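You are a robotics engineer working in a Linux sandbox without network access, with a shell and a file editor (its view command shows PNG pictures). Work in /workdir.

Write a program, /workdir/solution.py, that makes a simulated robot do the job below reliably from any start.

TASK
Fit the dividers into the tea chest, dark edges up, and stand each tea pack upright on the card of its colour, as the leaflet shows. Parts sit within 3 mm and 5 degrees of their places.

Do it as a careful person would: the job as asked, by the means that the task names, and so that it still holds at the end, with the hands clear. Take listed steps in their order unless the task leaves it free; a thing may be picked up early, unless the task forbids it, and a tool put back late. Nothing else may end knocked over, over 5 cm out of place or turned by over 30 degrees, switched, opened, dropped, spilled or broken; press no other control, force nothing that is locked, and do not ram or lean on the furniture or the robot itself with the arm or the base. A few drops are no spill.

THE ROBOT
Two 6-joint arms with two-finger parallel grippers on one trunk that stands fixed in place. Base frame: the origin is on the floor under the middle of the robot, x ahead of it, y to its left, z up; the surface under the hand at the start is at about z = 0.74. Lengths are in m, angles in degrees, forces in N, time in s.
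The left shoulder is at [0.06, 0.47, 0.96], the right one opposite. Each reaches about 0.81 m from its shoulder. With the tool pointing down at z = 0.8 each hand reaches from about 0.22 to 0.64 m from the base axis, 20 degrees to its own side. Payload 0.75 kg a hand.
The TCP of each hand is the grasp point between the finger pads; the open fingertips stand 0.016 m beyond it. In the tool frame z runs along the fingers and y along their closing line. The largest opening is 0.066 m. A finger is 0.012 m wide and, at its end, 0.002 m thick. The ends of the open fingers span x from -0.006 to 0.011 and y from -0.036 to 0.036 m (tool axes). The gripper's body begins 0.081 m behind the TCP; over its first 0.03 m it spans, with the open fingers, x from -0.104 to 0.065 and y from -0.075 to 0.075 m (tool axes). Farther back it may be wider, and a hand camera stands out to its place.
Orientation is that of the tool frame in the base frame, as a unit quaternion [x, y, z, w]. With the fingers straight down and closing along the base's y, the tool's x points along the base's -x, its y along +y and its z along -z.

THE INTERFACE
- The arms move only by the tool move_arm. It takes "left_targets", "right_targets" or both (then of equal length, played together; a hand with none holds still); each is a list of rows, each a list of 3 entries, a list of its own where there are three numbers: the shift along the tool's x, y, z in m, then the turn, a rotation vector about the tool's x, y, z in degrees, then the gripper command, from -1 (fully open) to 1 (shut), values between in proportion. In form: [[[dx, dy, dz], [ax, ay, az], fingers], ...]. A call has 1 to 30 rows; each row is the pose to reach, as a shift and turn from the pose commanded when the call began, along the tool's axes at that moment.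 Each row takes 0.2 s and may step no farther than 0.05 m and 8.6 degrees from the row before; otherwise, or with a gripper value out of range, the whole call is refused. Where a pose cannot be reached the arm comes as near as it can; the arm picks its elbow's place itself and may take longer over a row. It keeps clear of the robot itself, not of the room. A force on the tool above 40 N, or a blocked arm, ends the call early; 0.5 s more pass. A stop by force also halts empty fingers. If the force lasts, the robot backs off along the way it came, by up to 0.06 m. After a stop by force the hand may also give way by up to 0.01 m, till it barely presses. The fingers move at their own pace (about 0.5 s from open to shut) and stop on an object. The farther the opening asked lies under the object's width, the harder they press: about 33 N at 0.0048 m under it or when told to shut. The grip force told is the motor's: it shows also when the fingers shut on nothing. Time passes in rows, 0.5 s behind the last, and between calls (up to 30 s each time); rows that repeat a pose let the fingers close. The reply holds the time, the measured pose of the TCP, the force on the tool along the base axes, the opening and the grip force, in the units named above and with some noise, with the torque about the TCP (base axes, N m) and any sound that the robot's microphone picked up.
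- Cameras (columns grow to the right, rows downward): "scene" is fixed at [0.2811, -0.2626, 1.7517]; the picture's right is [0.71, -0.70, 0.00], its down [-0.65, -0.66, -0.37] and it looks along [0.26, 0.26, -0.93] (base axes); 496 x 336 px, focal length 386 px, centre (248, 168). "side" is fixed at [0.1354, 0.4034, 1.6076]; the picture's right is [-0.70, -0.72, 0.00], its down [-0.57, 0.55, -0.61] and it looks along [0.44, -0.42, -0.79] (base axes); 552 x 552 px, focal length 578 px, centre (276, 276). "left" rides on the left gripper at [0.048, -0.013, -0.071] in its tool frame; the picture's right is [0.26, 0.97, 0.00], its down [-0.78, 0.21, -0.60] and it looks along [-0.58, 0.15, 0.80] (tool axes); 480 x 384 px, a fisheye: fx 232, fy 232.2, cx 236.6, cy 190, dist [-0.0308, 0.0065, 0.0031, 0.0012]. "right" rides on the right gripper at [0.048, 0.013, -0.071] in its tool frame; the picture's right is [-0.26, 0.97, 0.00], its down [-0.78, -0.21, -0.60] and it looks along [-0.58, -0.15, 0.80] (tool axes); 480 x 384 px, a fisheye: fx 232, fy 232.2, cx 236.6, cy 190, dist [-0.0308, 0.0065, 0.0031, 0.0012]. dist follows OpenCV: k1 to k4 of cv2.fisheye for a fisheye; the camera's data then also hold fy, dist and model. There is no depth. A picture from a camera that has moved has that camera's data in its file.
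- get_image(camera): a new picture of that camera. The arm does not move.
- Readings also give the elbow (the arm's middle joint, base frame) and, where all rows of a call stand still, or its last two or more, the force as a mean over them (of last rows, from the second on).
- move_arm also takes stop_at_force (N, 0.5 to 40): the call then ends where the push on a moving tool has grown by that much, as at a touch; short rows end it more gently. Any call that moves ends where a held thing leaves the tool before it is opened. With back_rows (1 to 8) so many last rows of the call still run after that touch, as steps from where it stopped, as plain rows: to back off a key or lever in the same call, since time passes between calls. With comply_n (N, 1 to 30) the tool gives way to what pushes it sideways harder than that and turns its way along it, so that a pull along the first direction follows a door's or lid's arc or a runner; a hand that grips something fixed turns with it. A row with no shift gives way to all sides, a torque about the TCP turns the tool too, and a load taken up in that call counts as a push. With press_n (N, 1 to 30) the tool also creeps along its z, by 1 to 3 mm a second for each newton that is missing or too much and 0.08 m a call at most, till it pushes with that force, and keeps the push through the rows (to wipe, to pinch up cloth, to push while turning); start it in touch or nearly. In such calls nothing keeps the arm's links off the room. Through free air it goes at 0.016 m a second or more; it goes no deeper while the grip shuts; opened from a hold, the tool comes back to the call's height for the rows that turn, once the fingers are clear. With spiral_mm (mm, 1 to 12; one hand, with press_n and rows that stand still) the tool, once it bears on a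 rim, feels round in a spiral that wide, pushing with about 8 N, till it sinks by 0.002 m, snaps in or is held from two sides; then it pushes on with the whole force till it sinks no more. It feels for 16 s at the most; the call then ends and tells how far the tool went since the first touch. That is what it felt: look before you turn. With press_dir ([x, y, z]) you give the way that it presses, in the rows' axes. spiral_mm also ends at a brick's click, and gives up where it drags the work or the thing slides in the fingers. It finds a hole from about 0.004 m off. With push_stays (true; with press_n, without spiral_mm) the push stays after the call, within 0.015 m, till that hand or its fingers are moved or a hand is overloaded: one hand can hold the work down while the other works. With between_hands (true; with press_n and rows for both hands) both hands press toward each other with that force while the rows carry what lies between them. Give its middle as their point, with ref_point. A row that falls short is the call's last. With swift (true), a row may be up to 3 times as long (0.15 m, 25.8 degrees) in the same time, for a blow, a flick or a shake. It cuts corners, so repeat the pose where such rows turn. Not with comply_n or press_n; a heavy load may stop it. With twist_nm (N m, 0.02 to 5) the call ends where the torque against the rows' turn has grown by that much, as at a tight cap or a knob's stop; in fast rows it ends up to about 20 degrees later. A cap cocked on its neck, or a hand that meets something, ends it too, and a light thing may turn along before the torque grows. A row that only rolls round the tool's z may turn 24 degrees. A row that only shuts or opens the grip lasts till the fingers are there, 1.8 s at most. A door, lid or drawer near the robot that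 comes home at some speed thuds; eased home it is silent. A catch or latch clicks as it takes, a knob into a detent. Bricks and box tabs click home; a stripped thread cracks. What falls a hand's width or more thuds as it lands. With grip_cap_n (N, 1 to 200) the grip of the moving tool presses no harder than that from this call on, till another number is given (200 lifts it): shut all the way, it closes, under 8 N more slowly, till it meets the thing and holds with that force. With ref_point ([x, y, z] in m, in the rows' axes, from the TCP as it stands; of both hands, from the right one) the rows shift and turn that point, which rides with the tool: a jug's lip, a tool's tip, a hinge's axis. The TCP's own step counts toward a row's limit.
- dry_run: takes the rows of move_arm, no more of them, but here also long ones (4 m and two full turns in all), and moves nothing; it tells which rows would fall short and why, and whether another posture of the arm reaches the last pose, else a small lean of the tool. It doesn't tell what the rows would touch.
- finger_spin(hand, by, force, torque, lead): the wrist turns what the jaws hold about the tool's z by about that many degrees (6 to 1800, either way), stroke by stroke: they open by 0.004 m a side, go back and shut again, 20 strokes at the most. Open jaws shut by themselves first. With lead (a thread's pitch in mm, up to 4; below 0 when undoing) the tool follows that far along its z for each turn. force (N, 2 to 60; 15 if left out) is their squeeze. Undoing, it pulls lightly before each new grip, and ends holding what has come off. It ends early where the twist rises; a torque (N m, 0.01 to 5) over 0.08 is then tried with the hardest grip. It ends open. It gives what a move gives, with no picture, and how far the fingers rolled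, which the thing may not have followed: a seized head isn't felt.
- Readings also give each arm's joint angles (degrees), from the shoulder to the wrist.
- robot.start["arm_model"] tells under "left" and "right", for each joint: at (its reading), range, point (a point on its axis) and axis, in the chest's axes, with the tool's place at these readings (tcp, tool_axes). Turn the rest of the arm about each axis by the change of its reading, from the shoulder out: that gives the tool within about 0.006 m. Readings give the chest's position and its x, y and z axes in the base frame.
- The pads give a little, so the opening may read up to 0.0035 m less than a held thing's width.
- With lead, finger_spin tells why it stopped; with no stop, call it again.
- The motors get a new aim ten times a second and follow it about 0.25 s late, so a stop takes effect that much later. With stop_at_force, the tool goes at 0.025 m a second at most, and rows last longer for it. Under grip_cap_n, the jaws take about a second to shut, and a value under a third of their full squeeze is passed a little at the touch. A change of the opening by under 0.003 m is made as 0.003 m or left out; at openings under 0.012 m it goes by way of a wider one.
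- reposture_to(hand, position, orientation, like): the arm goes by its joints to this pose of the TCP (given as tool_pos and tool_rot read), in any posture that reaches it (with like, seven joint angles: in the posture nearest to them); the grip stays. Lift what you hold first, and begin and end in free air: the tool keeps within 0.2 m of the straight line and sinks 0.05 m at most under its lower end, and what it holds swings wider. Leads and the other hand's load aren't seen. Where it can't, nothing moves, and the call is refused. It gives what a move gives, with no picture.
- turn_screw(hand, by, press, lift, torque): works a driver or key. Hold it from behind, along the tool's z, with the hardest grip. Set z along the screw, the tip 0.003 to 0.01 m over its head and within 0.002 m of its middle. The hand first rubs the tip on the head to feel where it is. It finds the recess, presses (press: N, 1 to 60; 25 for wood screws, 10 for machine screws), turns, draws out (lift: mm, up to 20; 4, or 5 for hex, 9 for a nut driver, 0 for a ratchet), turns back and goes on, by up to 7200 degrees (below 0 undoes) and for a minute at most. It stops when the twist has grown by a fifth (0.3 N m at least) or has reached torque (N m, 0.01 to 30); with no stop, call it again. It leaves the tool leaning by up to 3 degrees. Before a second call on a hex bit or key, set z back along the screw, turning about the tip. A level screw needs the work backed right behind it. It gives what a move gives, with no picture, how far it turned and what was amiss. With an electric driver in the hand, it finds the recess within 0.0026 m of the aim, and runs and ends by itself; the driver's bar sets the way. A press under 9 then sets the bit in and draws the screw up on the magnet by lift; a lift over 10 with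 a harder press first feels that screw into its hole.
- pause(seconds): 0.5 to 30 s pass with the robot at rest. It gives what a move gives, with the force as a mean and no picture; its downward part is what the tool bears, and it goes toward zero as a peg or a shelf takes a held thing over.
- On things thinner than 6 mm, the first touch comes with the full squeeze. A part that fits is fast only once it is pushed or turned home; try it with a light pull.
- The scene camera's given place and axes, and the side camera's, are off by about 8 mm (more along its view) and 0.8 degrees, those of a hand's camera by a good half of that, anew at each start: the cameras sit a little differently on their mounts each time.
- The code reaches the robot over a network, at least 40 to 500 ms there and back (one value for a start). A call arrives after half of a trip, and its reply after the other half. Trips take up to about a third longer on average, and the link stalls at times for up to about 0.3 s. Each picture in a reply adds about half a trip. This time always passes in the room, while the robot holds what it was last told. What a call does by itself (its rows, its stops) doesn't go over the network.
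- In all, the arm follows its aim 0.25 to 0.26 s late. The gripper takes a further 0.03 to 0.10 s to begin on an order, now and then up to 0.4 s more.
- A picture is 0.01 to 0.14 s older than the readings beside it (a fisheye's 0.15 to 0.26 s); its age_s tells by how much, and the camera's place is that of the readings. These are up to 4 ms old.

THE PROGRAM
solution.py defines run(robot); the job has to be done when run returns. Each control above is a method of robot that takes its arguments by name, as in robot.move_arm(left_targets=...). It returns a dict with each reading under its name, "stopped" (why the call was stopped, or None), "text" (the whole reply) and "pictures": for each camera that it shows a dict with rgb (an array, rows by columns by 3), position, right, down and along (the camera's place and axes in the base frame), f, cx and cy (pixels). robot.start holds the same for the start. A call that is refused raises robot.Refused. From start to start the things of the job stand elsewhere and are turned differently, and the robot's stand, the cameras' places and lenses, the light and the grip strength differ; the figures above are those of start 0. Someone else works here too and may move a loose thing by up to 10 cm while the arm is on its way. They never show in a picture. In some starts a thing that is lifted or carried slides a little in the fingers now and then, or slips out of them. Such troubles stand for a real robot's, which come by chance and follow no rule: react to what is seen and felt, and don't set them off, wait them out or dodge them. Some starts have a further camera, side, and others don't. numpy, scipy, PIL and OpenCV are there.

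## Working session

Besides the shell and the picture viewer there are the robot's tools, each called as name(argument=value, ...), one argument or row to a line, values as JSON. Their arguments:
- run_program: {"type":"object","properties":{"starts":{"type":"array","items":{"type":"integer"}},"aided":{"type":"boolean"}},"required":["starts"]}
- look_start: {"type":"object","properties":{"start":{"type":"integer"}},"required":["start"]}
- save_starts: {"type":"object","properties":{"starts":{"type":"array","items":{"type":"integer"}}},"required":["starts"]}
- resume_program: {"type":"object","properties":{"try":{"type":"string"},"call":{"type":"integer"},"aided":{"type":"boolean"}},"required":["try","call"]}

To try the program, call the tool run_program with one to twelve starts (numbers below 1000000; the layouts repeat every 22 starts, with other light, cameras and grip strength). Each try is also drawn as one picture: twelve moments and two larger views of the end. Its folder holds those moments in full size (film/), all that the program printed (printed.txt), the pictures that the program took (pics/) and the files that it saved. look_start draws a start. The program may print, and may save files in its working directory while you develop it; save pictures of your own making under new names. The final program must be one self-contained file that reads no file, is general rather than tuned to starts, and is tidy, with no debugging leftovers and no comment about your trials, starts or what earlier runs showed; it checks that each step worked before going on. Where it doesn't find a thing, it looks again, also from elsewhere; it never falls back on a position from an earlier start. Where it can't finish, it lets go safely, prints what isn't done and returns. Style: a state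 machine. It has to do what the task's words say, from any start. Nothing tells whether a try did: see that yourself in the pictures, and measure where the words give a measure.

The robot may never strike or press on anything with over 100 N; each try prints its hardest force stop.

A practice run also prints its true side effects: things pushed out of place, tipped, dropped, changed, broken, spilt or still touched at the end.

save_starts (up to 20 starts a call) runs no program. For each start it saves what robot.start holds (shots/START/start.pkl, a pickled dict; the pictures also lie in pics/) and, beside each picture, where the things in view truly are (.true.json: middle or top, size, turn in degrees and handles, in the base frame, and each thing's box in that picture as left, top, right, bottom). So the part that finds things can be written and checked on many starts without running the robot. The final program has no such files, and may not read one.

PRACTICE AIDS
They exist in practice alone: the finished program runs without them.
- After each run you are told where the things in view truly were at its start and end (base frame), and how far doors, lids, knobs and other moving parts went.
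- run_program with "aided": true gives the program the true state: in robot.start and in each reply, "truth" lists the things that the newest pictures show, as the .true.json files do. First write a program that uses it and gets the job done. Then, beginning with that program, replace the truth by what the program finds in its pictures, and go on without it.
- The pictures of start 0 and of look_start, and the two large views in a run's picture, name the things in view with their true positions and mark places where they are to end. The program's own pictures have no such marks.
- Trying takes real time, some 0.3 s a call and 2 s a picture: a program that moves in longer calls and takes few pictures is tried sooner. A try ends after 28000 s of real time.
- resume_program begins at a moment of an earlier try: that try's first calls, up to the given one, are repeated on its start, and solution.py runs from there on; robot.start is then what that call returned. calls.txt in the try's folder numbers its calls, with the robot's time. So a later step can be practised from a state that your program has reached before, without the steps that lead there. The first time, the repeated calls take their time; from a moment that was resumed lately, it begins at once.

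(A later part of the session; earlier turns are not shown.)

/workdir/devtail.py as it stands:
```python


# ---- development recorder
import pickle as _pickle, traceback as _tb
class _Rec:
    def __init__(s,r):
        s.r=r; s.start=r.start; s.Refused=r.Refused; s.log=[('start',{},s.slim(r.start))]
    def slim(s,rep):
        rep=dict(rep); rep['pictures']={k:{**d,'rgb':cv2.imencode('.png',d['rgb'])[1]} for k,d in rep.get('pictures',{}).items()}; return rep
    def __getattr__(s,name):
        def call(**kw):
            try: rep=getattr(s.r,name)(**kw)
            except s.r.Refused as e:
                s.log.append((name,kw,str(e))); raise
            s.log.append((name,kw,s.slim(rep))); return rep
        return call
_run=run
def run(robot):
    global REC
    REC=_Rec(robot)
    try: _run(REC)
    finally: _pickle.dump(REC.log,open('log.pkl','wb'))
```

run_program(
  starts=[146,51,8,115,144,137],
  aided=true,
)

```text
start 146: the program ran to its end; ended at 342 s after 166 calls; force stops 0; side effects: tc long is still touched; picture: runs/054_start146/film.png
truly, at the start (base frame, m): long divider middle [0.607, 0.258, 0.773], turned -81.0 degrees; short divider middle [0.429, 0.23, 0.773], turned -81.0 degrees; short divider middle [0.489, 0.239, 0.773], turned -81.0 degrees; short divider middle [0.548, 0.249, 0.773], turned -81.0 degrees; black tea pack middle [0.645, -0.454, 0.785], turned -80.0 degrees; blue tea pack middle [0.52, -0.307, 0.785], turned -84.0 degrees; green tea pack middle [0.734, -0.357, 0.785], turned -84.0 degrees; yellow tea pack middle [0.545, -0.469, 0.785], turned -81.0 degrees; red tea pack middle [0.621, -0.292, 0.785], turned -83.0 degrees; orange tea pack middle [0.722, -0.276, 0.785], turned -82.0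 degrees; purple tea pack middle [0.532, -0.388, 0.785], turned -79.0 degrees; white tea pack middle [0.639, -0.388, 0.785], turned 93.0 degrees; cocoa drink box middle [0.367, -0.919, 0.757], turned 11.0 degrees; divider holder middle [0.518, 0.244, 0.753], turned -81.0 degrees; divider tray middle [0.538, 0.247, 0.746], turned -81.0 degrees; tea chest middle [0.544, -0.088, 0.77], turned -81.0 degrees
truly, at the end (base frame, m): long divider middle [0.327, -0.031, 0.798], turned -87.0 degrees; short divider middle [0.429, 0.23, 0.773], turned -81.0 degrees; short divider middle [0.489, 0.239, 0.773], turned -81.0 degrees; short divider middle [0.548, 0.249, 0.773], turned -81.0 degrees; black tea pack middle [0.645, -0.454, 0.785], turned -80.0 degrees; blue tea pack middle [0.52, -0.307, 0.785], turned -84.0 degrees; green tea pack middle [0.734, -0.357, 0.785], turned -84.0 degrees; yellow tea pack middle [0.545, -0.469, 0.785], turned -81.0 degrees; red tea pack middle [0.621, -0.292, 0.785], turned -83.0 degrees; orange tea pack middle [0.722, -0.276, 0.785], turned -82.0 degrees; purple tea pack middle [0.532, -0.388, 0.785], turned -79.0 degrees; white tea pack middle [0.639, -0.388, 0.785], turned 93.0 degrees; tea chest middle [0.326, -0.027, 0.77], turned -87.0 degrees; divider holder middle [0.518, 0.244, 0.753], turned -81.0 degrees; divider tray middle [0.538, 0.247, 0.746], turned -81.0 degrees; cocoa drink box middle [0.367, -0.919, 0.757], turned 11.0 degrees
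<lambda>: the left arm does not reach [ 0.32 -0.01  0.8 ]

start 51: the program ran to its end; ended at 383 s after 180 calls; force stops 0; side effects: tc long is still touched; picture: runs/054_start51/film.png
truly, at the start (base frame, m): long divider middle [0.696, 0.295, 0.773], turned -100.0 degrees; short divider middle [0.518, 0.327, 0.773], turned -100.0 degrees; short divider middle [0.578, 0.317, 0.773], turned -100.0 degrees; short divider middle [0.637, 0.306, 0.773], turned -100.0 degrees; black tea pack middle [0.507, -0.354, 0.785], turned -99.0 degrees; blue tea pack middle [0.436, -0.174, 0.785], turned -103.0 degrees; green tea pack middle [0.622, -0.291, 0.785], turned -103.0 degrees; yellow tea pack middle [0.407, -0.335, 0.785], turned -100.0 degrees; red tea pack middle [0.536, -0.192, 0.785], turned -102.0 degrees; orange tea pack middle [0.637, -0.21, 0.785], turned -101.0 degrees; purple tea pack middle [0.422, -0.255, 0.785], turned -98.0 degrees; white tea pack middle [0.496, -0.276, 0.785], turned 18.0 degrees; tea tray middle [0.522, -0.273, 0.746], turned -100.0 degrees; tea chest middle [0.53, 0.025, 0.77], turned -100.0 degrees; divider holder middle [0.607, 0.311, 0.753], turned -100.0 degrees; divider tray middle [0.627, 0.308, 0.746], turned -100.0 degrees
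truly, at the end (base frame, m): long divider middle [0.325, -0.002, 0.808], turned -87.0 degrees; short divider middle [0.418, 0.347, 0.773], turned -101.0 degrees; short divider middle [0.477, 0.336, 0.773], turned -101.0 degrees; short divider middle [0.536, 0.325, 0.773], turned -101.0 degrees; black tea pack middle [0.507, -0.354, 0.785], turned -99.0 degrees; blue tea pack middle [0.436, -0.174, 0.785], turned -103.0 degrees; green tea pack middle [0.622, -0.291, 0.785], turned -103.0 degrees; yellow tea pack middle [0.407, -0.335, 0.785], turned -100.0 degrees; red tea pack middle [0.536, -0.192, 0.785], turned -102.0 degrees; orange tea pack middle [0.637, -0.21, 0.785], turned -101.0 degrees; purple tea pack middle [0.422, -0.255, 0.785], turned -98.0 degrees; white tea pack middle [0.496, -0.276, 0.785], turned 18.0 degrees; tea chest middle [0.325, -0.002, 0.77], turned -87.0 degrees; raisin box middle [0.217, -0.726, 0.75], turned -12.0 degrees; cocoa drink box middle [0.094, -0.704, 0.757], turned -8.0 degrees; cheese pack middle [0.33, -0.746, 0.75], turned -9.0 degrees
<lambda>: the long divider does not go home

start 8: the program ran to its end; ended at 489 s after 238 calls; force stops 0; side effects: none; picture: runs/054_start8/film.png
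truly, at the start (base frame, m): long divider middle [0.613, 0.272, 0.773], turned -93.0 degrees; short divider middle [0.433, 0.28, 0.773], turned -93.0 degrees; short divider middle [0.493, 0.278, 0.773], turned -93.0 degrees; short divider middle [0.553, 0.275, 0.773], turned -93.0 degrees; black tea pack middle [0.525, -0.371, 0.785], turned -91.0 degrees; blue tea pack middle [0.428, -0.204, 0.785], turned -95.0 degrees; green tea pack middle [0.63, -0.293, 0.785], turned -95.0 degrees; yellow tea pack middle [0.423, -0.368, 0.785], turned -92.0 degrees; red tea pack middle [0.53, -0.207, 0.785], turned -94.0 degrees; orange tea pack middle [0.632, -0.211, 0.785], turned -93.0 degrees; purple tea pack middle [0.426, -0.286, 0.785], turned -90.0 degrees; white tea pack middle [0.528, -0.289, 0.785], turned -89.0 degrees; tea chest middle [0.493, 0.007, 0.77], turned -92.0 degrees; tea tray middle [0.528, -0.289, 0.746], turned -92.0 degrees; divider holder middle [0.523, 0.276, 0.753], turned -93.0 degrees; divider tray middle [0.543, 0.275, 0.746], turned -93.0 degrees
truly, at the end (base frame, m): long divider middle [0.336, -0.013, 0.774], turned -85.0 degrees; short divider middle [0.432, 0.28, 0.773], turned -93.0 degrees; short divider middle [0.492, 0.278, 0.773], turned -93.0 degrees; short divider middle [0.336, -0.013, 0.774], turned 5.0 degrees; black tea pack middle [0.525, -0.371, 0.785], turned -91.0 degrees; blue tea pack middle [0.428, -0.204, 0.785], turned -95.0 degrees; green tea pack middle [0.63, -0.293, 0.785], turned -95.0 degrees; yellow tea pack middle [0.423, -0.368, 0.785], turned -92.0 degrees; red tea pack middle [0.53, -0.207, 0.785], turned -94.0 degrees; orange tea pack middle [0.632, -0.211, 0.785], turned -93.0 degrees; purple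 tea pack middle [0.426, -0.286, 0.785], turned -90.0 degrees; white tea pack middle [0.528, -0.289, 0.785], turned -89.0 degrees; tea chest middle [0.336, -0.013, 0.77], turned -85.0 degrees; cocoa drink box middle [0.165, -0.777, 0.757], turned 0.0 degrees; raisin box middle [0.29, -0.781, 0.75], turned -4.0 degrees; cheese pack middle [0.405, -0.785, 0.75], turned -1.0 degrees

start 115: the program ran to its end; ended at 513 s after 265 calls; force stops 0; side effects: none; picture: runs/054_start115/film.png
truly, at the start (base frame, m): long divider middle [0.648, 0.236, 0.773], turned -96.0 degrees; short divider middle [0.469, 0.255, 0.773], turned -96.0 degrees; short divider middle [0.529, 0.248, 0.773], turned -96.0 degrees; short divider middle [0.588, 0.242, 0.773], turned -96.0 degrees; black tea pack middle [0.507, -0.425, 0.785], turned -95.0 degrees; blue tea pack middle [0.423, -0.251, 0.785], turned -99.0 degrees; green tea pack middle [0.617, -0.354, 0.785], turned -99.0 degrees; yellow tea pack middle [0.406, -0.414, 0.785], turned -96.0 degrees; red tea pack middle [0.525, -0.262, 0.785], turned -98.0 degrees; orange tea pack middle [0.626, -0.273, 0.785], turned -97.0 degrees; purple tea pack middle [0.414, -0.333, 0.785], turned -94.0 degrees; white tea pack middle [0.516, -0.343, 0.785], turned -93.0 degrees; tea chest middle [0.502, -0.045, 0.77], turned -96.0 degrees; divider holder middle [0.559, 0.245, 0.753], turned -96.0 degrees; divider tray middle [0.578, 0.243, 0.746], turned -96.0 degrees
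truly, at the end (base frame, m): long divider middle [0.331, -0.017, 0.774], turned -88.0 degrees; short divider middle [0.41, 0.279, 0.773], turned -97.0 degrees; short divider middle [0.47, 0.271, 0.773], turned -97.0 degrees; short divider middle [0.331, -0.017, 0.774], turned 2.0 degrees; black tea pack middle [0.507, -0.425, 0.785], turned -95.0 degrees; blue tea pack middle [0.423, -0.251, 0.785], turned -99.0 degrees; green tea pack middle [0.617, -0.354, 0.785], turned -99.0 degrees; yellow tea pack middle [0.406, -0.414, 0.785], turned -96.0 degrees; red tea pack middle [0.525, -0.262, 0.785], turned -98.0 degrees; orange tea pack middle [0.626, -0.273, 0.785], turned -97.0 degrees; purple tea pack middle [0.414, -0.333, 0.785], turned -94.0 degrees; white tea pack middle [0.516, -0.343, 0.785], turned -93.0 degrees; tea chest middle [0.331, -0.017, 0.77], turned -88.0 degrees; raisin box middle [0.244, -0.817, 0.75], turned -8.0 degrees; cocoa drink box middle [0.12, -0.804, 0.757], turned -4.0 degrees; cheese pack middle [0.358, -0.829, 0.75], turned -5.0 degrees

start 144: the program ran to its end; ended at 235 s after 137 calls; force stops 0; side effects: none; picture: runs/054_start144/film.png
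truly, at the start (base frame, m): long divider middle [0.628, 0.263, 0.773], turned -93.0 degrees; short divider middle [0.448, 0.273, 0.773], turned -93.0 degrees; short divider middle [0.508, 0.27, 0.773], turned -93.0 degrees; short divider middle [0.568, 0.267, 0.773], turned -93.0 degrees; black tea pack middle [0.523, -0.404, 0.785], turned -92.0 degrees; blue tea pack middle [0.429, -0.235, 0.785], turned -96.0 degrees; green tea pack middle [0.629, -0.327, 0.785], turned -96.0 degrees; yellow tea pack middle [0.421, -0.399, 0.785], turned -93.0 degrees; red tea pack middle [0.531, -0.24, 0.785], turned -95.0 degrees; orange tea pack middle [0.633, -0.246, 0.785], turned -94.0 degrees; purple tea pack middle [0.425, -0.317, 0.785], turned -91.0 degrees; white tea pack middle [0.551, -0.334, 0.785], turned -167.0 degrees; tea chest middle [0.497, -0.025, 0.77], turned -93.0 degrees; divider holder middle [0.538, 0.268, 0.753], turned -93.0 degrees; divider tray middle [0.558, 0.267, 0.746], turned -93.0 degrees; tea tray middle [0.527, -0.322, 0.746], turned -93.0 degrees
truly, at the end (base frame, m): long divider middle [0.338, -0.022, 0.779], turned -89.0 degrees; short divider middle [0.428, 0.278, 0.773], turned -94.0 degrees; short divider middle [0.488, 0.274, 0.773], turned -94.0 degrees; short divider middle [0.548, 0.27, 0.773], turned -94.0 degrees; black tea pack middle [0.523, -0.404, 0.785], turned -92.0 degrees; blue tea pack middle [0.429, -0.235, 0.785], turned -96.0 degrees; green tea pack middle [0.629, -0.327, 0.785], turned -96.0 degrees; yellow tea pack middle [0.421, -0.399, 0.785], turned -93.0 degrees; red tea pack middle [0.531, -0.24, 0.785], turned -95.0 degrees; orange tea pack middle [0.633, -0.246, 0.785], turned -94.0 degrees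; purple tea pack middle [0.425, -0.317, 0.785], turned -91.0 degrees; white tea pack middle [0.551, -0.334, 0.785], turned -167.0 degrees; tea chest middle [0.338, -0.022, 0.77], turned -89.0 degrees; cocoa drink box middle [0.156, -0.803, 0.757], turned -1.0 degrees; raisin box middle [0.281, -0.81, 0.75], turned -5.0 degrees; divider holder middle [0.518, 0.272, 0.753], turned -94.0 degrees
<lambda>: the left arm stopped: stopped in row 4 (left hand): the held thing left the tool; the commanded pose is now the measured one

start 137: the program ran to its end; ended at 510 s after 273 calls; force stops 0; side effects: none; picture: runs/054_start137/film.png
truly, at the start (base frame, m): long divider middle [0.648, 0.236, 0.773], turned -96.0 degrees; short divider middle [0.469, 0.255, 0.773], turned -96.0 degrees; short divider middle [0.529, 0.248, 0.773], turned -96.0 degrees; short divider middle [0.588, 0.242, 0.773], turned -96.0 degrees; black tea pack middle [0.507, -0.425, 0.785], turned -95.0 degrees; blue tea pack middle [0.423, -0.251, 0.785], turned -99.0 degrees; green tea pack middle [0.617, -0.354, 0.785], turned -99.0 degrees; yellow tea pack middle [0.406, -0.414, 0.785], turned -96.0 degrees; red tea pack middle [0.524, -0.262, 0.785], turned -98.0 degrees; orange tea pack middle [0.626, -0.273, 0.785], turned -97.0 degrees; purple tea pack middle [0.414, -0.333, 0.785], turned -94.0 degrees; white tea pack middle [0.516, -0.344, 0.785], turned -93.0 degrees; tea tray middle [0.516, -0.344, 0.746], turned -96.0 degrees; tea chest middle [0.502, -0.045, 0.77], turned -96.0 degrees
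truly, at the end (base frame, m): long divider middle [0.329, -0.023, 0.774], turned -90.0 degrees; short divider middle [0.411, 0.278, 0.773], turned -96.0 degrees; short divider middle [0.471, 0.271, 0.773], turned -96.0 degrees; short divider middle [0.33, -0.023, 0.774], turned -1.0 degrees; black tea pack middle [0.507, -0.425, 0.785], turned -95.0 degrees; blue tea pack middle [0.423, -0.251, 0.785], turned -99.0 degrees; green tea pack middle [0.617, -0.354, 0.785], turned -99.0 degrees; yellow tea pack middle [0.406, -0.414, 0.785], turned -96.0 degrees; red tea pack middle [0.524, -0.262, 0.785], turned -98.0 degrees; orange tea pack middle [0.626, -0.273, 0.785], turned -97.0 degrees; purple tea pack middle [0.414, -0.333, 0.785], turned -94.0 degrees; white tea pack middle [0.516, -0.344, 0.785], turned -93.0 degrees; tea chest middle [0.329, -0.023, 0.77], turned -90.0 degrees; raisin box middle [0.244, -0.817, 0.75], turned -8.0 degrees; cocoa drink box middle [0.12, -0.804, 0.757], turned -4.0 degrees; cheese pack middle [0.358, -0.83, 0.75], turned -5.0 degrees
```

```bash
cd /workdir && R=$(ls runs | tail -1 | cut -c1-3); cat runs/$R*/x.txt | awk '{print $2,$6,$5}' | sort | uniq -c; for d in runs/$R*; do echo $d; cut -c3- $d/x.txt | sed 's/0\.\([78]\)/\1/g' | paste - - ; done
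```

```text
     15 old l IN
      8 old l out
      6 old m IN
     15 roll l IN
      7 roll l out
      6 roll m IN
runs/054_start115
roll 1 -2.5 IN l [785, 836] [35. 39.] -0.9 lean 15	old 1 -2.5 out l [787, 844] [37. 47.] -3.9 lean 13
old -2 1.5 IN l [787, 833] [36. 36.] 0.4 lean 12	roll -2 1.5 IN l [785, 836] [34. 39.] 0.4 lean 10
roll -2 2.5 IN l [784, 833] [33. 37.] 0.5 lean 8	old -2 2.5 IN l [786, 833] [35. 35.] -0.3 lean 8
old -2 -1.5 IN l [788, 834] [36. 37.] -0.9 lean 8	roll -2 -1.5 IN l [786, 835] [35. 38.] -8 lean 7
roll -2 -1.5 IN m [786, 833] [34. 37.] -1.0 lean 13	old -2 -1.5 IN m [787, 833] [34. 39.] -1.0 lean 12
roll 1 -1.5 IN m [786, 834] [35. 38.] -0.9 lean 13	old 1 -1.5 IN m [751, 797] [38. 41.] -8 lean 13
runs/054_start137
old 1 -1.5 out l [786, 844] [38. 43.] -1.4 lean 16	roll 1 -1.5 IN l [785, 839] [36. 39.] 0.1 lean 15
roll -2 -1.5 IN l [785, 836] [37. 37.] -0.5 lean 15	old -2 -1.5 out l [787, 846] [39. 45.] 7 lean 14
roll 4 1.5 out l [787, 846] [39. 45.] 0.2 lean 13	old 4 1.5 out l [787, 847] [38. 47.] 1.3 lean 13
old -2 1.5 IN l [785, 837] [36. 37.] 0.1 lean 13	roll -2 1.5 IN l [783, 836] [35. 35.] 1.1 lean 12
roll 1 -1.5 IN m [787, 835] [35. 38.] -1.1 lean 14	old 1 -1.5 IN m [751, 797] [37. 40.] 0.6 lean 13
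old 4 -2.5 IN m [751, 797] [37. 44.] 0.2 lean 13	roll 4 -2.5 IN m [785, 837] [35. 39.] -0.5 lean 14
runs/054_start144
old -2 -1.5 IN l [787, 837] [38. 38.] 0.3 lean 16	roll -2 -1.5 IN l [784, 837] [36. 36.] 0.6 lean 15
roll -2 1.5 out l [781, 844] [35. 39.] 3.9 lean 13	old -2 1.5 IN l [784, 84] [36. 37.] 1.5 lean 12
old -2 -1.5 IN l [785, 839] [37. 37.] -0.1 lean 11	
runs/054_start146
old 1 -1.5 out l [783, 846] [34. 46.] -1.1 lean 13	roll 1 -1.5 IN l [784, 835] [35. 37.] 0.1 lean 12
old -2 -1.5 IN l [784, 833] [35. 36.] -0.0 lean 11	roll -2 -1.5 IN l [783, 831] [35. 34.] -0.6 lean 11
old -2 -2.5 out l [779, 844] [31. 42.] -1.7 lean 8	roll -2 -2.5 IN l [784, 837] [35. 35.] -0.2 lean 7
old -2 -1.5 out l [785, 846] [38. 41.] 0.1 lean 6	roll -2 -1.5 out l [783, 846] [37. 38.] -0.5 lean 4
runs/054_start51
roll -2 -2.5 IN l [784, 831] [35. 34.] -0.6 lean 16	old -2 -2.5 IN l [785, 834] [36. 36.] -0.5 lean 16
roll 4 -2.5 out l [783, 844] [34. 44.] -1.5 lean 14	old 4 -2.5 IN l [784, 841] [36. 42.] -0.4 lean 14
old 1 1.5 IN l [784, 837] [36. 38.] 1.1 lean 14	roll 1 1.5 out l [783, 844] [34. 44.] 5.1 lean 11
old 4 -1.5 IN l [786, 842] [38. 42.] -0.5 lean 11	roll 4 -1.5 out l [784, 844] [36. 42.] -2.0 lean 10
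runs/054_start8
roll 4 -1.5 IN l [786, 838] [37. 40.] -7 lean 15	old 4 -1.5 IN l [785, 841] [36. 42.] -0.6 lean 16
roll 4 1.5 IN l [784, 837] [35. 39.] 0.5 lean 16	old 4 1.5 IN l [785, 841] [36. 42.] 0.9 lean 15
old 1 1.5 IN l [784, 837] [36. 38.] 7 lean 15	roll 1 1.5 out l [779, 844] [31. 46.] 3.1 lean 11
old -2 2.5 out l [782, 844] [34. 45.] 3.7 lean 7	roll -2 2.5 IN l [78, 836] [34. 35.] 1.2 lean 5
roll 1 -1.5 IN m [751, 797] [35. 35.] 8 lean 16	old 1 -1.5 IN m [751, 797] [36. 39.] -0.4 lean 16
old 1 2.5 IN m [751, 797] [37. 40.] 0.5 lean 17	roll 1 2.5 IN m [751, 797] [36. 38.] 1.3 lean 17
```

```bash
cd /workdir && ls src && wc -l src/* && cat build.sh && ls
```

```text
10_geometry.py
20_vision.py
30_parts.py
40_arm.py
50_world.py
60_skills.py
90_job.py
   95 src/10_geometry.py
  326 src/20_vision.py
  166 src/30_parts.py
  212 src/40_arm.py
  334 src/50_world.py
  444 src/60_skills.py
  334 src/90_job.py
 1911 total
#!/bin/bash
# build.sh final | build.sh dev [mainfile]
cd /workdir
if [ "$1" = final ]; then cat src/[1-9]*.py | grep -v "# DEV" > solution.py; else cat src/[1-8]*.py ${2:-src/9*.py} devtail.py > solution.py; fi
python3 -c "import ast;ast.parse(open('solution.py').read())" && wc -l solution.py
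an1.pkl
an1.py
an2.py
base_dev.py
build.sh
bundle.py
chestfit.pkl
cmp.py
collect.py
devtail.py
dv.py
e1.py
ed.py
endcheck.py
ends.py
ends2.py
ends3.py
ex.py
exp1.py
exp2.py
exp3.py
exp_drop.py
exp_park.py
farstats.py
fc.py
fc2.py
final_v1.py
final_v2.py
final_v3.py
fing0.pkl
fing1.pkl
first.py
fitchest.py
fitfinger.py
fsets.py
hdbad.py
held.py
helds.py
heldset.py
kin.py
kinfit.pkl
letters.py
lib.py
mont.py
moved.py
near.py
off.pkl
oor.py
picreplay.py
pics
pics.py
reach.py
replay.py
runs
seeks.py
shots
show.py
sk.py
solution.py
src
src_v1
src_v2
src_v3
src_v4
src_v5
src_v6
src_v7
src_v8
start0
sv.py
t_a.py
t_b1.py
t_b2.py
t_c2.py
t_c3.py
t_c4.py
t_c5.py
t_c6.py
t_c7.py
t_cal.py
t_collect.py
t_dims.py
t_dims2.py
t_dims3.py
t_dims4.py
t_dv.py
t_first.py
t_hd.py
t_hd2.py
t_held.py
t_held2.py
t_held3.py
t_home.py
t_joint.py
t_k1.py
t_k2.py
t_kin.py
t_lag.py
t_lag2.py
t_lag3.py
t_lag4.py
t_lay.py
t_off.py
t_off2.py
t_p2.py
t_packs.py
t_r1.py
t_r2.py
t_scene.py
t_seek.py
t_sv.py
t_weak.py
t_z.py
tail_drop.py
tail_dry.py
tail_faces.py
tail_far.py
tail_jolt.py
tail_sv.py
tail_swing.py
tail_topple.py
tints.py
tr.sh
trace.py
trall.sh
truth.py
tt.py
unused.py
v
views.pkl
vis.py
weak.py
```

```bash
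cd /workdir && cat src/60_skills.py
```

```text
# ---------------------------------------------------------------- handling

CLEAR, HIGH = TABLE + 0.13, TABLE + 0.21  # to cross the bench without a pack, and with one
NEAREST_X, WORK_X = 0.19, 0.325
SEAT_DEPTH = LINING_TOP - FLOOR
STANDING_ROOM = (0.26, 0.62, -0.46, -0.02)
# The way (x, y, z, roll) round a pack that fills the whole opening: one finger goes down first and shoves it along.
STRADDLE = ((-3, 5, 12, 12), (-3, 5, -8, 12), (-3, -2, -8, 12), (-3, -9, -8, 0), (15, -10, -22, 0))


def ease(arm, *targets):
    """The least slack of the joints at these poses; more than a few degrees is worth nothing."""
    return min(7.0, *map(arm.linkage.slack, targets))


def within_reach(arm, target):
    """The target, kept off the robot's body and shifted to or from the shoulder if the joints need some slack."""
    target = shift(max(0.0, NEAREST_X - target[0, 3])) @ target
    way = unit(arm.linkage.shoulder[:2] - target[:2, 3])
    drawn = (shift(*pull * MM * way) @ target for pull in sorted(range(248, -80, -8), key=abs))
    return next((frame for frame in drawn if arm.linkage.slack(frame) >= 4), target)


def lifted(arm, frame, height):
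    return within_reach(arm, shift(z=max(0.0, height - frame[2, 3])) @ frame)


def lift_clear(arm, height=CLEAR, pace=12.0):
    arm.move(lifted(arm, arm.frame, height), pace=pace)


def travel(arm, target, height=CLEAR, pace=40.0):
    """Go to the target, crossing the bench at this height or above and turning the way that suits the joints."""
    start, end = lifted(arm, arm.frame, height), lifted(arm, target, height)
    middle = arm.linkage.forward((arm.angles + arm.linkage.solve(end, arm.linkage.zero)) / 2)[0]
    middle[:3, 3] = (start + end)[:3, 3] / 2
    turning = [within_reach(arm, middle)] if gap(start, end)[1] > 45 else []
    arm.move(start, *turning, end, target, pace=pace)


def park(arm):
    """Take the hand out of the way to its own side, in two stages if the robot finds no way in one."""
    place = shift(0.22, arm.sign * 0.62, 1.0) @ DOWN
    try:
        arm.swing(place)
    except arm.robot.Refused:
        travel(arm, shift(0.12, -arm.sign * 0.15) @ place)
        arm.swing(place)


def hover(world, arm, thing, hold, height):
    """Go above a thing and find it from there; returns that view."""
    travel(arm, within_reach(arm, offset(z=height) @ thing.frame @ hold))
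    view = arm.look()
    world.find(view, thing)
    return view


def shut(arm, thing, width, force):
    arm.grip(0.0, force)
    if abs(arm.width - width) > 4.5:
        raise Setback(f"the fingers missed the {thing.name}")


def descend(world, arm, thing, hold, width, force, height):
    """Come down on a thing, looking at the height (mm) and at the bottom, and shut the fingers on it."""
    for level, tolerance in (offset(z=height), 3.0), (np.eye(4), 2.0):
        arm.settle(level @ thing.frame @ hold, tolerance - 0.7)
        world.find(arm.look(), thing)
        if arm.miss(level @ thing.frame @ hold) > 15:
            raise Setback(f"the {thing.name} has moved")
        arm.settle(level @ thing.frame @ hold, tolerance)
    if arm.miss(thing.frame @ hold) > 5:
        raise Setback(f"the fingers do not get round the {thing.name}")
    shut(arm, thing, width, force)


def grasp(world, arm, thing, hold, width, opening, force, heights):
    arm.opening = opening
    hover(world, arm, thing, hold, heights[0])
    descend(world, arm, thing, hold, width, force, heights[1])


def choose_hold(world, arm, part):
    """The best way to hold an upright part, which is the same from either end."""
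    def merit(choice):
        frame, hold = choice
        targets = [offset(z=height) @ place @ hold
                   for place in (frame, world.chest.frame @ part.seat) for height in (0, 55)]
        cramp = min(0.0, world.room(part, frame @ hold, part.OPENING) - 1)
        return ease(arm, *targets) + 2 * cramp - gap(frame, part.frame)[1] / 45

    part.frame, hold = max(product([part.frame, part.frame @ turn("z", 180)], map(part.hold, part.LEANS)), key=merit)
    return hold


def easiest_hold(arm, part, frame, depth=16.0):
    holds = (part.hold(lean, depth) for lean in part.LEANS)
    return max(holds, key=lambda hold: ease(arm, frame @ hold, offset(z=55) @ frame @ hold))


def pick(world, arm, part):
    """Take an upright part and lift it clear of its neighbours."""
    arm.opening = part.OPENING
    for _ in range(3):
        hold = choose_hold(world, arm, part)
        expected = part.frame
        hover(world, arm, part, hold, part.DEPTH + 55)
        if np.less(gap(expected, part.frame), (0.012, 12)).all():
            break
    descend(world, arm, part, hold, part.WIDTH, part.FORCE, part.DEPTH + 12)
    part.origin = part.frame
    part.ride(arm)
    arm.move(offset(z=25) @ arm.frame, within_reach(arm, offset(z=part.LIFT) @ arm.frame), pace=12.0)


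def pick_flat(world, arm, divider, attempt):
    """Take a divider that has fallen on its face, in another way at each attempt."""
    def merit(hold):
        tool = offset(z=4) @ divider.frame @ hold
        return ease(arm, tool, offset(z=45) @ tool) + 2 * min(5.0, world.room(divider, tool, opening))

    opening = DIVIDER_TOP + 9
    hold = sorted(divider.flat_holds(), key=merit, reverse=True)[2 * attempt]
    grasp(world, arm, divider, hold, DIVIDER_TOP, opening, divider.FORCE, (70, 25))
    divider.origin = divider.frame
    divider.ride(arm)
    lift_clear(arm)


def hand_over(world, left, right, divider):
    """The right hand takes, by its faces, a divider that the left one holds across its height."""
    if inverse(divider.local)[0, 3] < 0:
        divider.local = divider.local @ turn("z", 180)
    if divider.length == LONG:
        divider.seat = offset(z=FLOOR) @ turn("z", 90)
    held, hold = inverse(divider.local), easiest_hold(right, divider, world.chest.frame @ divider.seat, divider.DEPTH)
    meetings = (shift(WORK_X, 0, CLEAR + 0.1) @ turn("xyz", angles) @ turn("z", flip) for flip, *angles
                in product((0, 180), (30, 45, 60), (-20, 0, 20), range(-60, 61, 20)))
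    meeting = max(meetings, key=lambda frame: min(left.linkage.slack(frame @ held), right.linkage.slack(frame @ hold)))
    travel(left, meeting @ held, meeting[2, 3], pace=25.0)
    try:
        right.opening = divider.OPENING
        travel(right, divider.frame @ offset(z=70) @ hold)
        for height in (35, 0):
            world.find(right.look(), divider)
            right.settle(divider.frame @ offset(z=height) @ hold)
        shut(right, divider, divider.WIDTH, divider.FORCE)
        divider.ride(right)
    finally:
        free = left if divider.carrier is right else right
        free.grip(FULL_OPENING)
        free.move(free.frame @ offset(z=-70), pace=12.0)
        park(free)


def end_view(arm, face):
    """The pose from which the hand sees that end of a lying pack to which the x of its upper face points."""
    place = shift(*face[:2, 3], max(CLEAR - 0.02, face[2, 3] + 0.03)) @ turn("z", heading(face) + 180)
    tools = (place @ offset(2 * lean - 120) @ leaning(lean) for lean in (20, 5, -10))
    return max(tools, key=lambda tool: ease(arm, tool))


def find_top(world, arm, pack):
    """Tell the ends of a lying pack apart, the nearer one first: only its top bears lettering."""
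    if carry(inverse(pack.frame), arm.linkage.shoulder)[2] < 0:
        pack.swap_ends()
    for _ in range(2):
        travel(arm, within_reach(arm, end_view(arm, pack.frame @ pack.upper_face()[0])), CLEAR + 0.05)
        view = arm.look()
        world.find(view, pack)
        lettering = world.lettering(view, pack)
        print("lettering", pack.name, lettering)  # DEV
        if lettering is None or lettering < 0.11:
            pack.swap_ends()
        if lettering is not None:
            return
    raise Setback(f"the ends of the {pack.name} are hidden")


def pick_toppled(world, arm, pack, attempt):
    """Take a lying pack, if possible with the wrist tipped toward its top, in another way at each attempt."""
    def hold(grip, x=15, y=0, z=-22, roll=0):
        (lean, spin), side = grip
        pivot = offset(0, side * FULL_OPENING / 2)
        rolled = offset(x, side * y, z) @ pivot @ turn("x", -side * roll) @ inverse(pivot)
        return face @ rolled @ turn("y", lean) @ turn("z", spin) @ leaning(0)

    def merit(grip):
        tools = [pack.frame @ hold(grip, *step) for step in path]
        room = min(8.0, *(world.room(pack, tool, arm.opening) for tool in tools))
        slack, lean = ease(arm, *tools, offset(z=120) @ tools[-1]), grip[0][0]
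        return (slack > 1) * (slack + 2 * room + lean / 20 - 5 * (lean <= 0))

    arm.opening = FULL_OPENING
    find_top(world, arm, pack)
    face, width = pack.upper_face()
    tight = width > pack.OPENING
    arm.opening, path = (FULL_OPENING, STRADDLE) if tight else (pack.OPENING, [()])
    grips = [grip for grip in product(pack.TIPPED, (-1, 1) if tight else (1,)) if merit(grip) > 0]
    if not grips:
        raise Setback(f"the {pack.name} cannot be taken where it lies")
    grip = sorted(grips, key=merit, reverse=True)[attempt % len(grips)]
    print("grip", grip, merit(grip))  # DEV
    hover(world, arm, pack, hold(grip), 75)
    if tight:
        arm.settle(pack.frame @ hold(grip, *path[0]), 1.5)
        world.find(arm.look(), pack)
        arm.move(*(pack.frame @ hold(grip, *step) for step in path), pace=3.0, free=False)
        shut(arm, pack, width, 2 * pack.FORCE)  # from a lighter grip, opening would be too small a change
        pack.frame = arm.frame @ inverse(hold(grip))
    else:
        descend(world, arm, pack, hold(grip), width, pack.FORCE, 35)
    pack.origin = pack.frame
    pack.ride(arm)
    lift_clear(arm, CLEAR + 0.05)


def set_aside(world, arm, pack):
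    """Stand a pack that is held sideways on a free spot; if the hold is too steep for that, lay it there handily."""
    def free(spot):
        return np.min(world.surroundings(pack, spot).distance(patch(50, 50, 8))) > 4 * MM

    def handy(spot):
        """Whether the next hold can be taken there."""
        if upright:
            return ease(arm, *(shift(*spot[:3, 3]) @ offset(z=height) @ pack.hold(22) for height in (0, 55))) > 5
        tool, viewpoint = spot @ offset(15, 0, 12) @ turn("y", 35) @ leaning(0), end_view(arm, spot)
        return (viewpoint[0, 3] > NEAREST_X and ease(arm, tool, offset(z=55) @ tool, viewpoint) > 5
                and world.room(pack, tool, FULL_OPENING) > 6)

    def merit(spot):
        tool = spot @ attitude @ inverse(pack.local)
        room = min(20.0, world.room(pack, tool, FULL_OPENING))
        return ease(arm, tool, offset(z=120) @ tool) + room - gap(tool, arm.frame)[1] / 45

    world.find(arm.look(), pack)
    upright, (face, width) = pack.local[2, 2] < -0.2, pack.upper_face()
    attitude = np.eye(4) if upright else offset(z=PACK[:2].sum() - width) @ inverse(face)
    spots = filter(free, (shift(*point) for point in grid(STANDING_ROOM, pack.level, 0.04).reshape(-1, 3)))
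    spots = filter(handy, (spot @ turn("z", yaw) for spot in spots for yaw in range(0, 360, 30)))
    spot = max(spots, key=merit, default=None)
    if spot is None:
        raise Setback(f"there is no room to put the {pack.name} down")
    print("stand", upright, spot[:3, 3].round(2), heading(spot), merit(spot))  # DEV
    put_down(arm, pack, spot @ attitude)


def put_down(arm, part, frame):
    target = frame @ inverse(part.local)
    travel(arm, within_reach(arm, offset(z=50) @ target), HIGH, pace=25.0)
    arm.settle(offset(z=15) @ target)
    arm.move(target, pace=4.0, free=False)
    part.ride(None)
    release(arm, arm.width + 12, 60)


def release(arm, opening, rise):
    arm.grip(opening)
    arm.rise(rise, pace=8.0)


def drag(world, arm, thing, goal):
    """Slide a thing that is held by its wall to the goal."""
    target = goal @ inverse(thing.standing()) @ arm.frame
    aim = target
    for _ in range(3):
        if np.linalg.norm((target - arm.frame)[:2, 3]) > 5 * MM:
            arm.move(aim, pace=10.0, free=False)
            aim = shift(*np.clip((target - arm.frame)[:2, 3], -0.025, 0.025)) @ aim
    thing.frame = shift(*(arm.frame - target)[:2, 3]) @ goal
    arm.relax()
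    release(arm, 30.0, 70)
    world.locate(arm.look(), thing)


def push(arm, chest, home):
    """Push the chest home with both fingertips. It runs the way that it points, so it is steered."""
    start = chest.standing()
    way = carry(inverse(home), start[:3, 3])
    bearing = np.clip(np.degrees(np.arctan2(-way[1], max(-0.9 * way[0], 0.02))), -20, 20)
    fingers = offset(-CHEST_X - 3, 0, 45)
    arm.settle(within_reach(arm, start @ offset(-10, 0, 25) @ fingers @ leaning(20)), 3)
    arm.move(within_reach(arm, start @ offset(-10) @ fingers @ leaning(20)), pace=8.0)
    path = [home @ shift(*share * way) @ turn("z", bearing) @ offset(10) @ fingers @ leaning(lean)
            for share, lean in ((0.8, 23), (0.0, 35))]
    arm.move(*(within_reach(arm, target) for target in path), pace=8.0, free=False)
    chest.frame = arm.frame @ inverse(fingers @ leaning(35))
    arm.move(offset(-10) @ arm.frame, offset(-30, 0, 80) @ arm.frame, pace=10.0, free=False)


class Fitting:
    """A part in a hand on its way into its seat; poses are the part's, measured from that seat."""

    def __init__(self, world, arm, part):
        self.world, self.arm, self.part = world, arm, part

    def tool(self, place):
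        return self.world.chest.frame @ self.part.seat @ place @ inverse(self.part.local)

    def place(self):
        return inverse(self.world.chest.frame @ self.part.seat) @ self.part.frame

    def look(self):
        if self.arm.width < self.part.WIDTH - 5:
            raise Setback(f"the {self.part.name} has slipped out")
        view = self.arm.look()
        self.world.locate_held(view, self.part)
        self.world.follow_chest(view)

    def settle(self, place, tolerance, point=(0, 0, 0)):
        self.arm.settle(self.tool(place), tolerance, carry(self.part.local, point), pace=6.0)

    def feel(self, *places, pace=2.0):
        self.arm.move(*map(self.tool, places), pace=pace, free=False)

    def stir(self, top, bottom, radius):
        """Go down in small circles, so that edges that meet slip past each other."""
        angles = np.radians(np.arange(0, 720, 45))
        self.feel(*(offset(radius * np.cos(angle), radius * np.sin(angle), height)
                    for angle, height in zip(angles, np.linspace(top, bottom, len(angles)))), offset(z=bottom))

    def let_go(self):
        self.part.carrier, self.part.local = self.world.chest, self.part.seat
        release(self.arm, self.part.RELEASE, 60)

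    def take_again(self):
        arm, part = self.arm, self.part
        hold = easiest_hold(arm, part, part.frame)
        grasp(self.world, arm, part, hold, part.WIDTH, part.RELEASE + 3, part.FORCE, (55, 22))
        part.ride(arm)


class DividerFitting(Fitting):
    """One lower corner goes into its slot first; then the divider swings down into the other."""

    ENTRY = SEAT_DEPTH - 10

    def cornered(self, x, y, z, lift, swing=0.0, roll=0.0):
        """The near lower corner at x, y, z, the far one higher by lift and aside by swing (mm); roll is in degrees."""
        half = self.part.length / 2
        pitch, yaw = np.degrees(np.arcsin(np.array([lift, swing]) / self.part.length))
        return offset(x - half, y, z) @ turn("z", yaw) @ turn("y", -pitch) @ turn("x", roll) @ offset(half)

    def ends(self):
        """How far the two lower corners are from their seats, in mm."""
        points = np.outer((-0.5, 0.5), (self.part.length * MM, 0, 0))
        return (carry(self.place(), points) - points) / MM

    def run(self):
        above = self.cornered(10, 0, SEAT_DEPTH + 20, 32)
        travel(self.arm, self.tool(above), CLEAR, pace=25.0)
        self.look()
        self.settle(above, 2.0)
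        self.enter_near_slot()
        self.enter_far_slot()
        self.feel(offset(z=self.ENTRY - 2), offset(z=14), pace=3.0)
        self.finish()

    def enter_near_slot(self):
        """Press the corner to the lining and sweep it across the slot; the slot's floor shows how far it reaches."""
        for sweep, leeway in (1.5, 3.3), (3.0, 4.0), (4.5, 8.0):
            self.settle(self.cornered(10, 0, self.ENTRY, 32), 1.0, (-self.part.length / 2 * MM, 0, 0))
            path = ((3, 0), (1, sweep), (0, -sweep), (0.5 - sweep, sweep / 2), (0.5 - sweep, 0))
            self.feel(*(self.cornered(x, y, self.ENTRY, 32) for x, y in path))
            self.look()
            x, y, _ = self.ends()[0]
            if x < leeway and abs(y) < 2:
                self.part.local = self.part.local @ offset(min(0.0, 2.0 - x))
                return
        raise Setback(f"the {self.part.name} does not enter its first slot")

    def enter_far_slot(self):
        for sweep in (2.0, 3.5, 5.0):
            path = ((12, 0), (8, 0), (7, sweep), (5, -sweep), (4, sweep / 2), (2, 0))
            self.feel(*(self.cornered(0.5 - sweep, 0, self.ENTRY, lift, swing) for lift, swing in path))
            self.look()
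            if self.ends()[:, 2].max() < SEAT_DEPTH - 3:
                return
        raise Setback(f"the {self.part.name} does not enter its second slot")

    def finish(self):
        """Push the divider home, stirring where it catches; the last millimetres are checked once it is let go."""
        for radius, leeway in (0.0, 2), (1.5, 5), (2.5, 8), (3.5, 11):
            height = self.ends()[:, 2].mean()
            if radius or height > 19:
                self.stir(height - 3, height - 10, max(radius, 1.5))
            if self.ends()[:, 2].mean() < 19:
                self.feel(offset(z=-4), pace=3.0)
            self.look()
            if self.ends()[:, 2].mean() < leeway:
                return self.arm.relax()
        raise Setback(f"the {self.part.name} does not go home")


class PackFitting(Fitting):
    """A pack goes straight down. It drifts a little as the fingers open, so it is aimed off by that much."""

    AIM = offset(0.7, -0.4)

    def look(self):
        super().look()
        if self.part.tilt() > self.part.ASKEW:
            raise Setback(f"the {self.part.name} has swung round in the fingers")

    def run(self):
        above = offset(-8, -8, PACK[2] + 14)
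        travel(self.arm, within_reach(self.arm, self.tool(above)), HIGH, pace=25.0)
        self.look()
        self.arm.settle(within_reach(self.arm, self.tool(above)), 12.0)
        self.enter()
        self.finish()

    def enter(self):
        """Go below the rim. A pack that catches on an edge tips in the fingers, toward the side where there is room."""
        aim = np.zeros(2)
        for _ in range(4):
            self.settle(offset(*aim, SEAT_DEPTH + 9), 1.5)
            self.look()
            self.settle(offset(*aim, SEAT_DEPTH + 7), 1.2)
            self.feel(offset(*aim, SEAT_DEPTH - 12), pace=4.0)
            if self.place()[2, 3] > (SEAT_DEPTH - 5) * MM:
                self.stir(SEAT_DEPTH - 3, SEAT_DEPTH - 12, 2.5)
            self.look()
            height, tilt = gap(self.place(), np.eye(4))
            if height / MM + tilt < SEAT_DEPTH - 5:
                return
            aim = np.clip(aim + 25 * self.place()[:2, 2], -3, 3)
        raise Setback(f"the {self.part.name} does not enter its compartment")

    def finish(self):
        """Lower the pack till it nearly stands, or till the fingers fill the gap to a neighbour."""
        height = 2.0
        if any(pack.carrier is self.world.chest and gap(pack.seat, self.part.seat)[0] < 1.1 * PITCH * MM
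               for pack in self.world.packs):
            height = max(height, PACK[2] - carry(inverse(self.part.local), FINGER_WAIST)[2] / MM)
        self.feel(offset(z=height + 3), pace=5.0)
        for _ in range(3):
            self.look()
            self.settle(self.AIM @ offset(z=height), 0.8)
            if np.linalg.norm((self.place() - self.AIM)[:2, 3]) < 1.2 * MM:
                return
```

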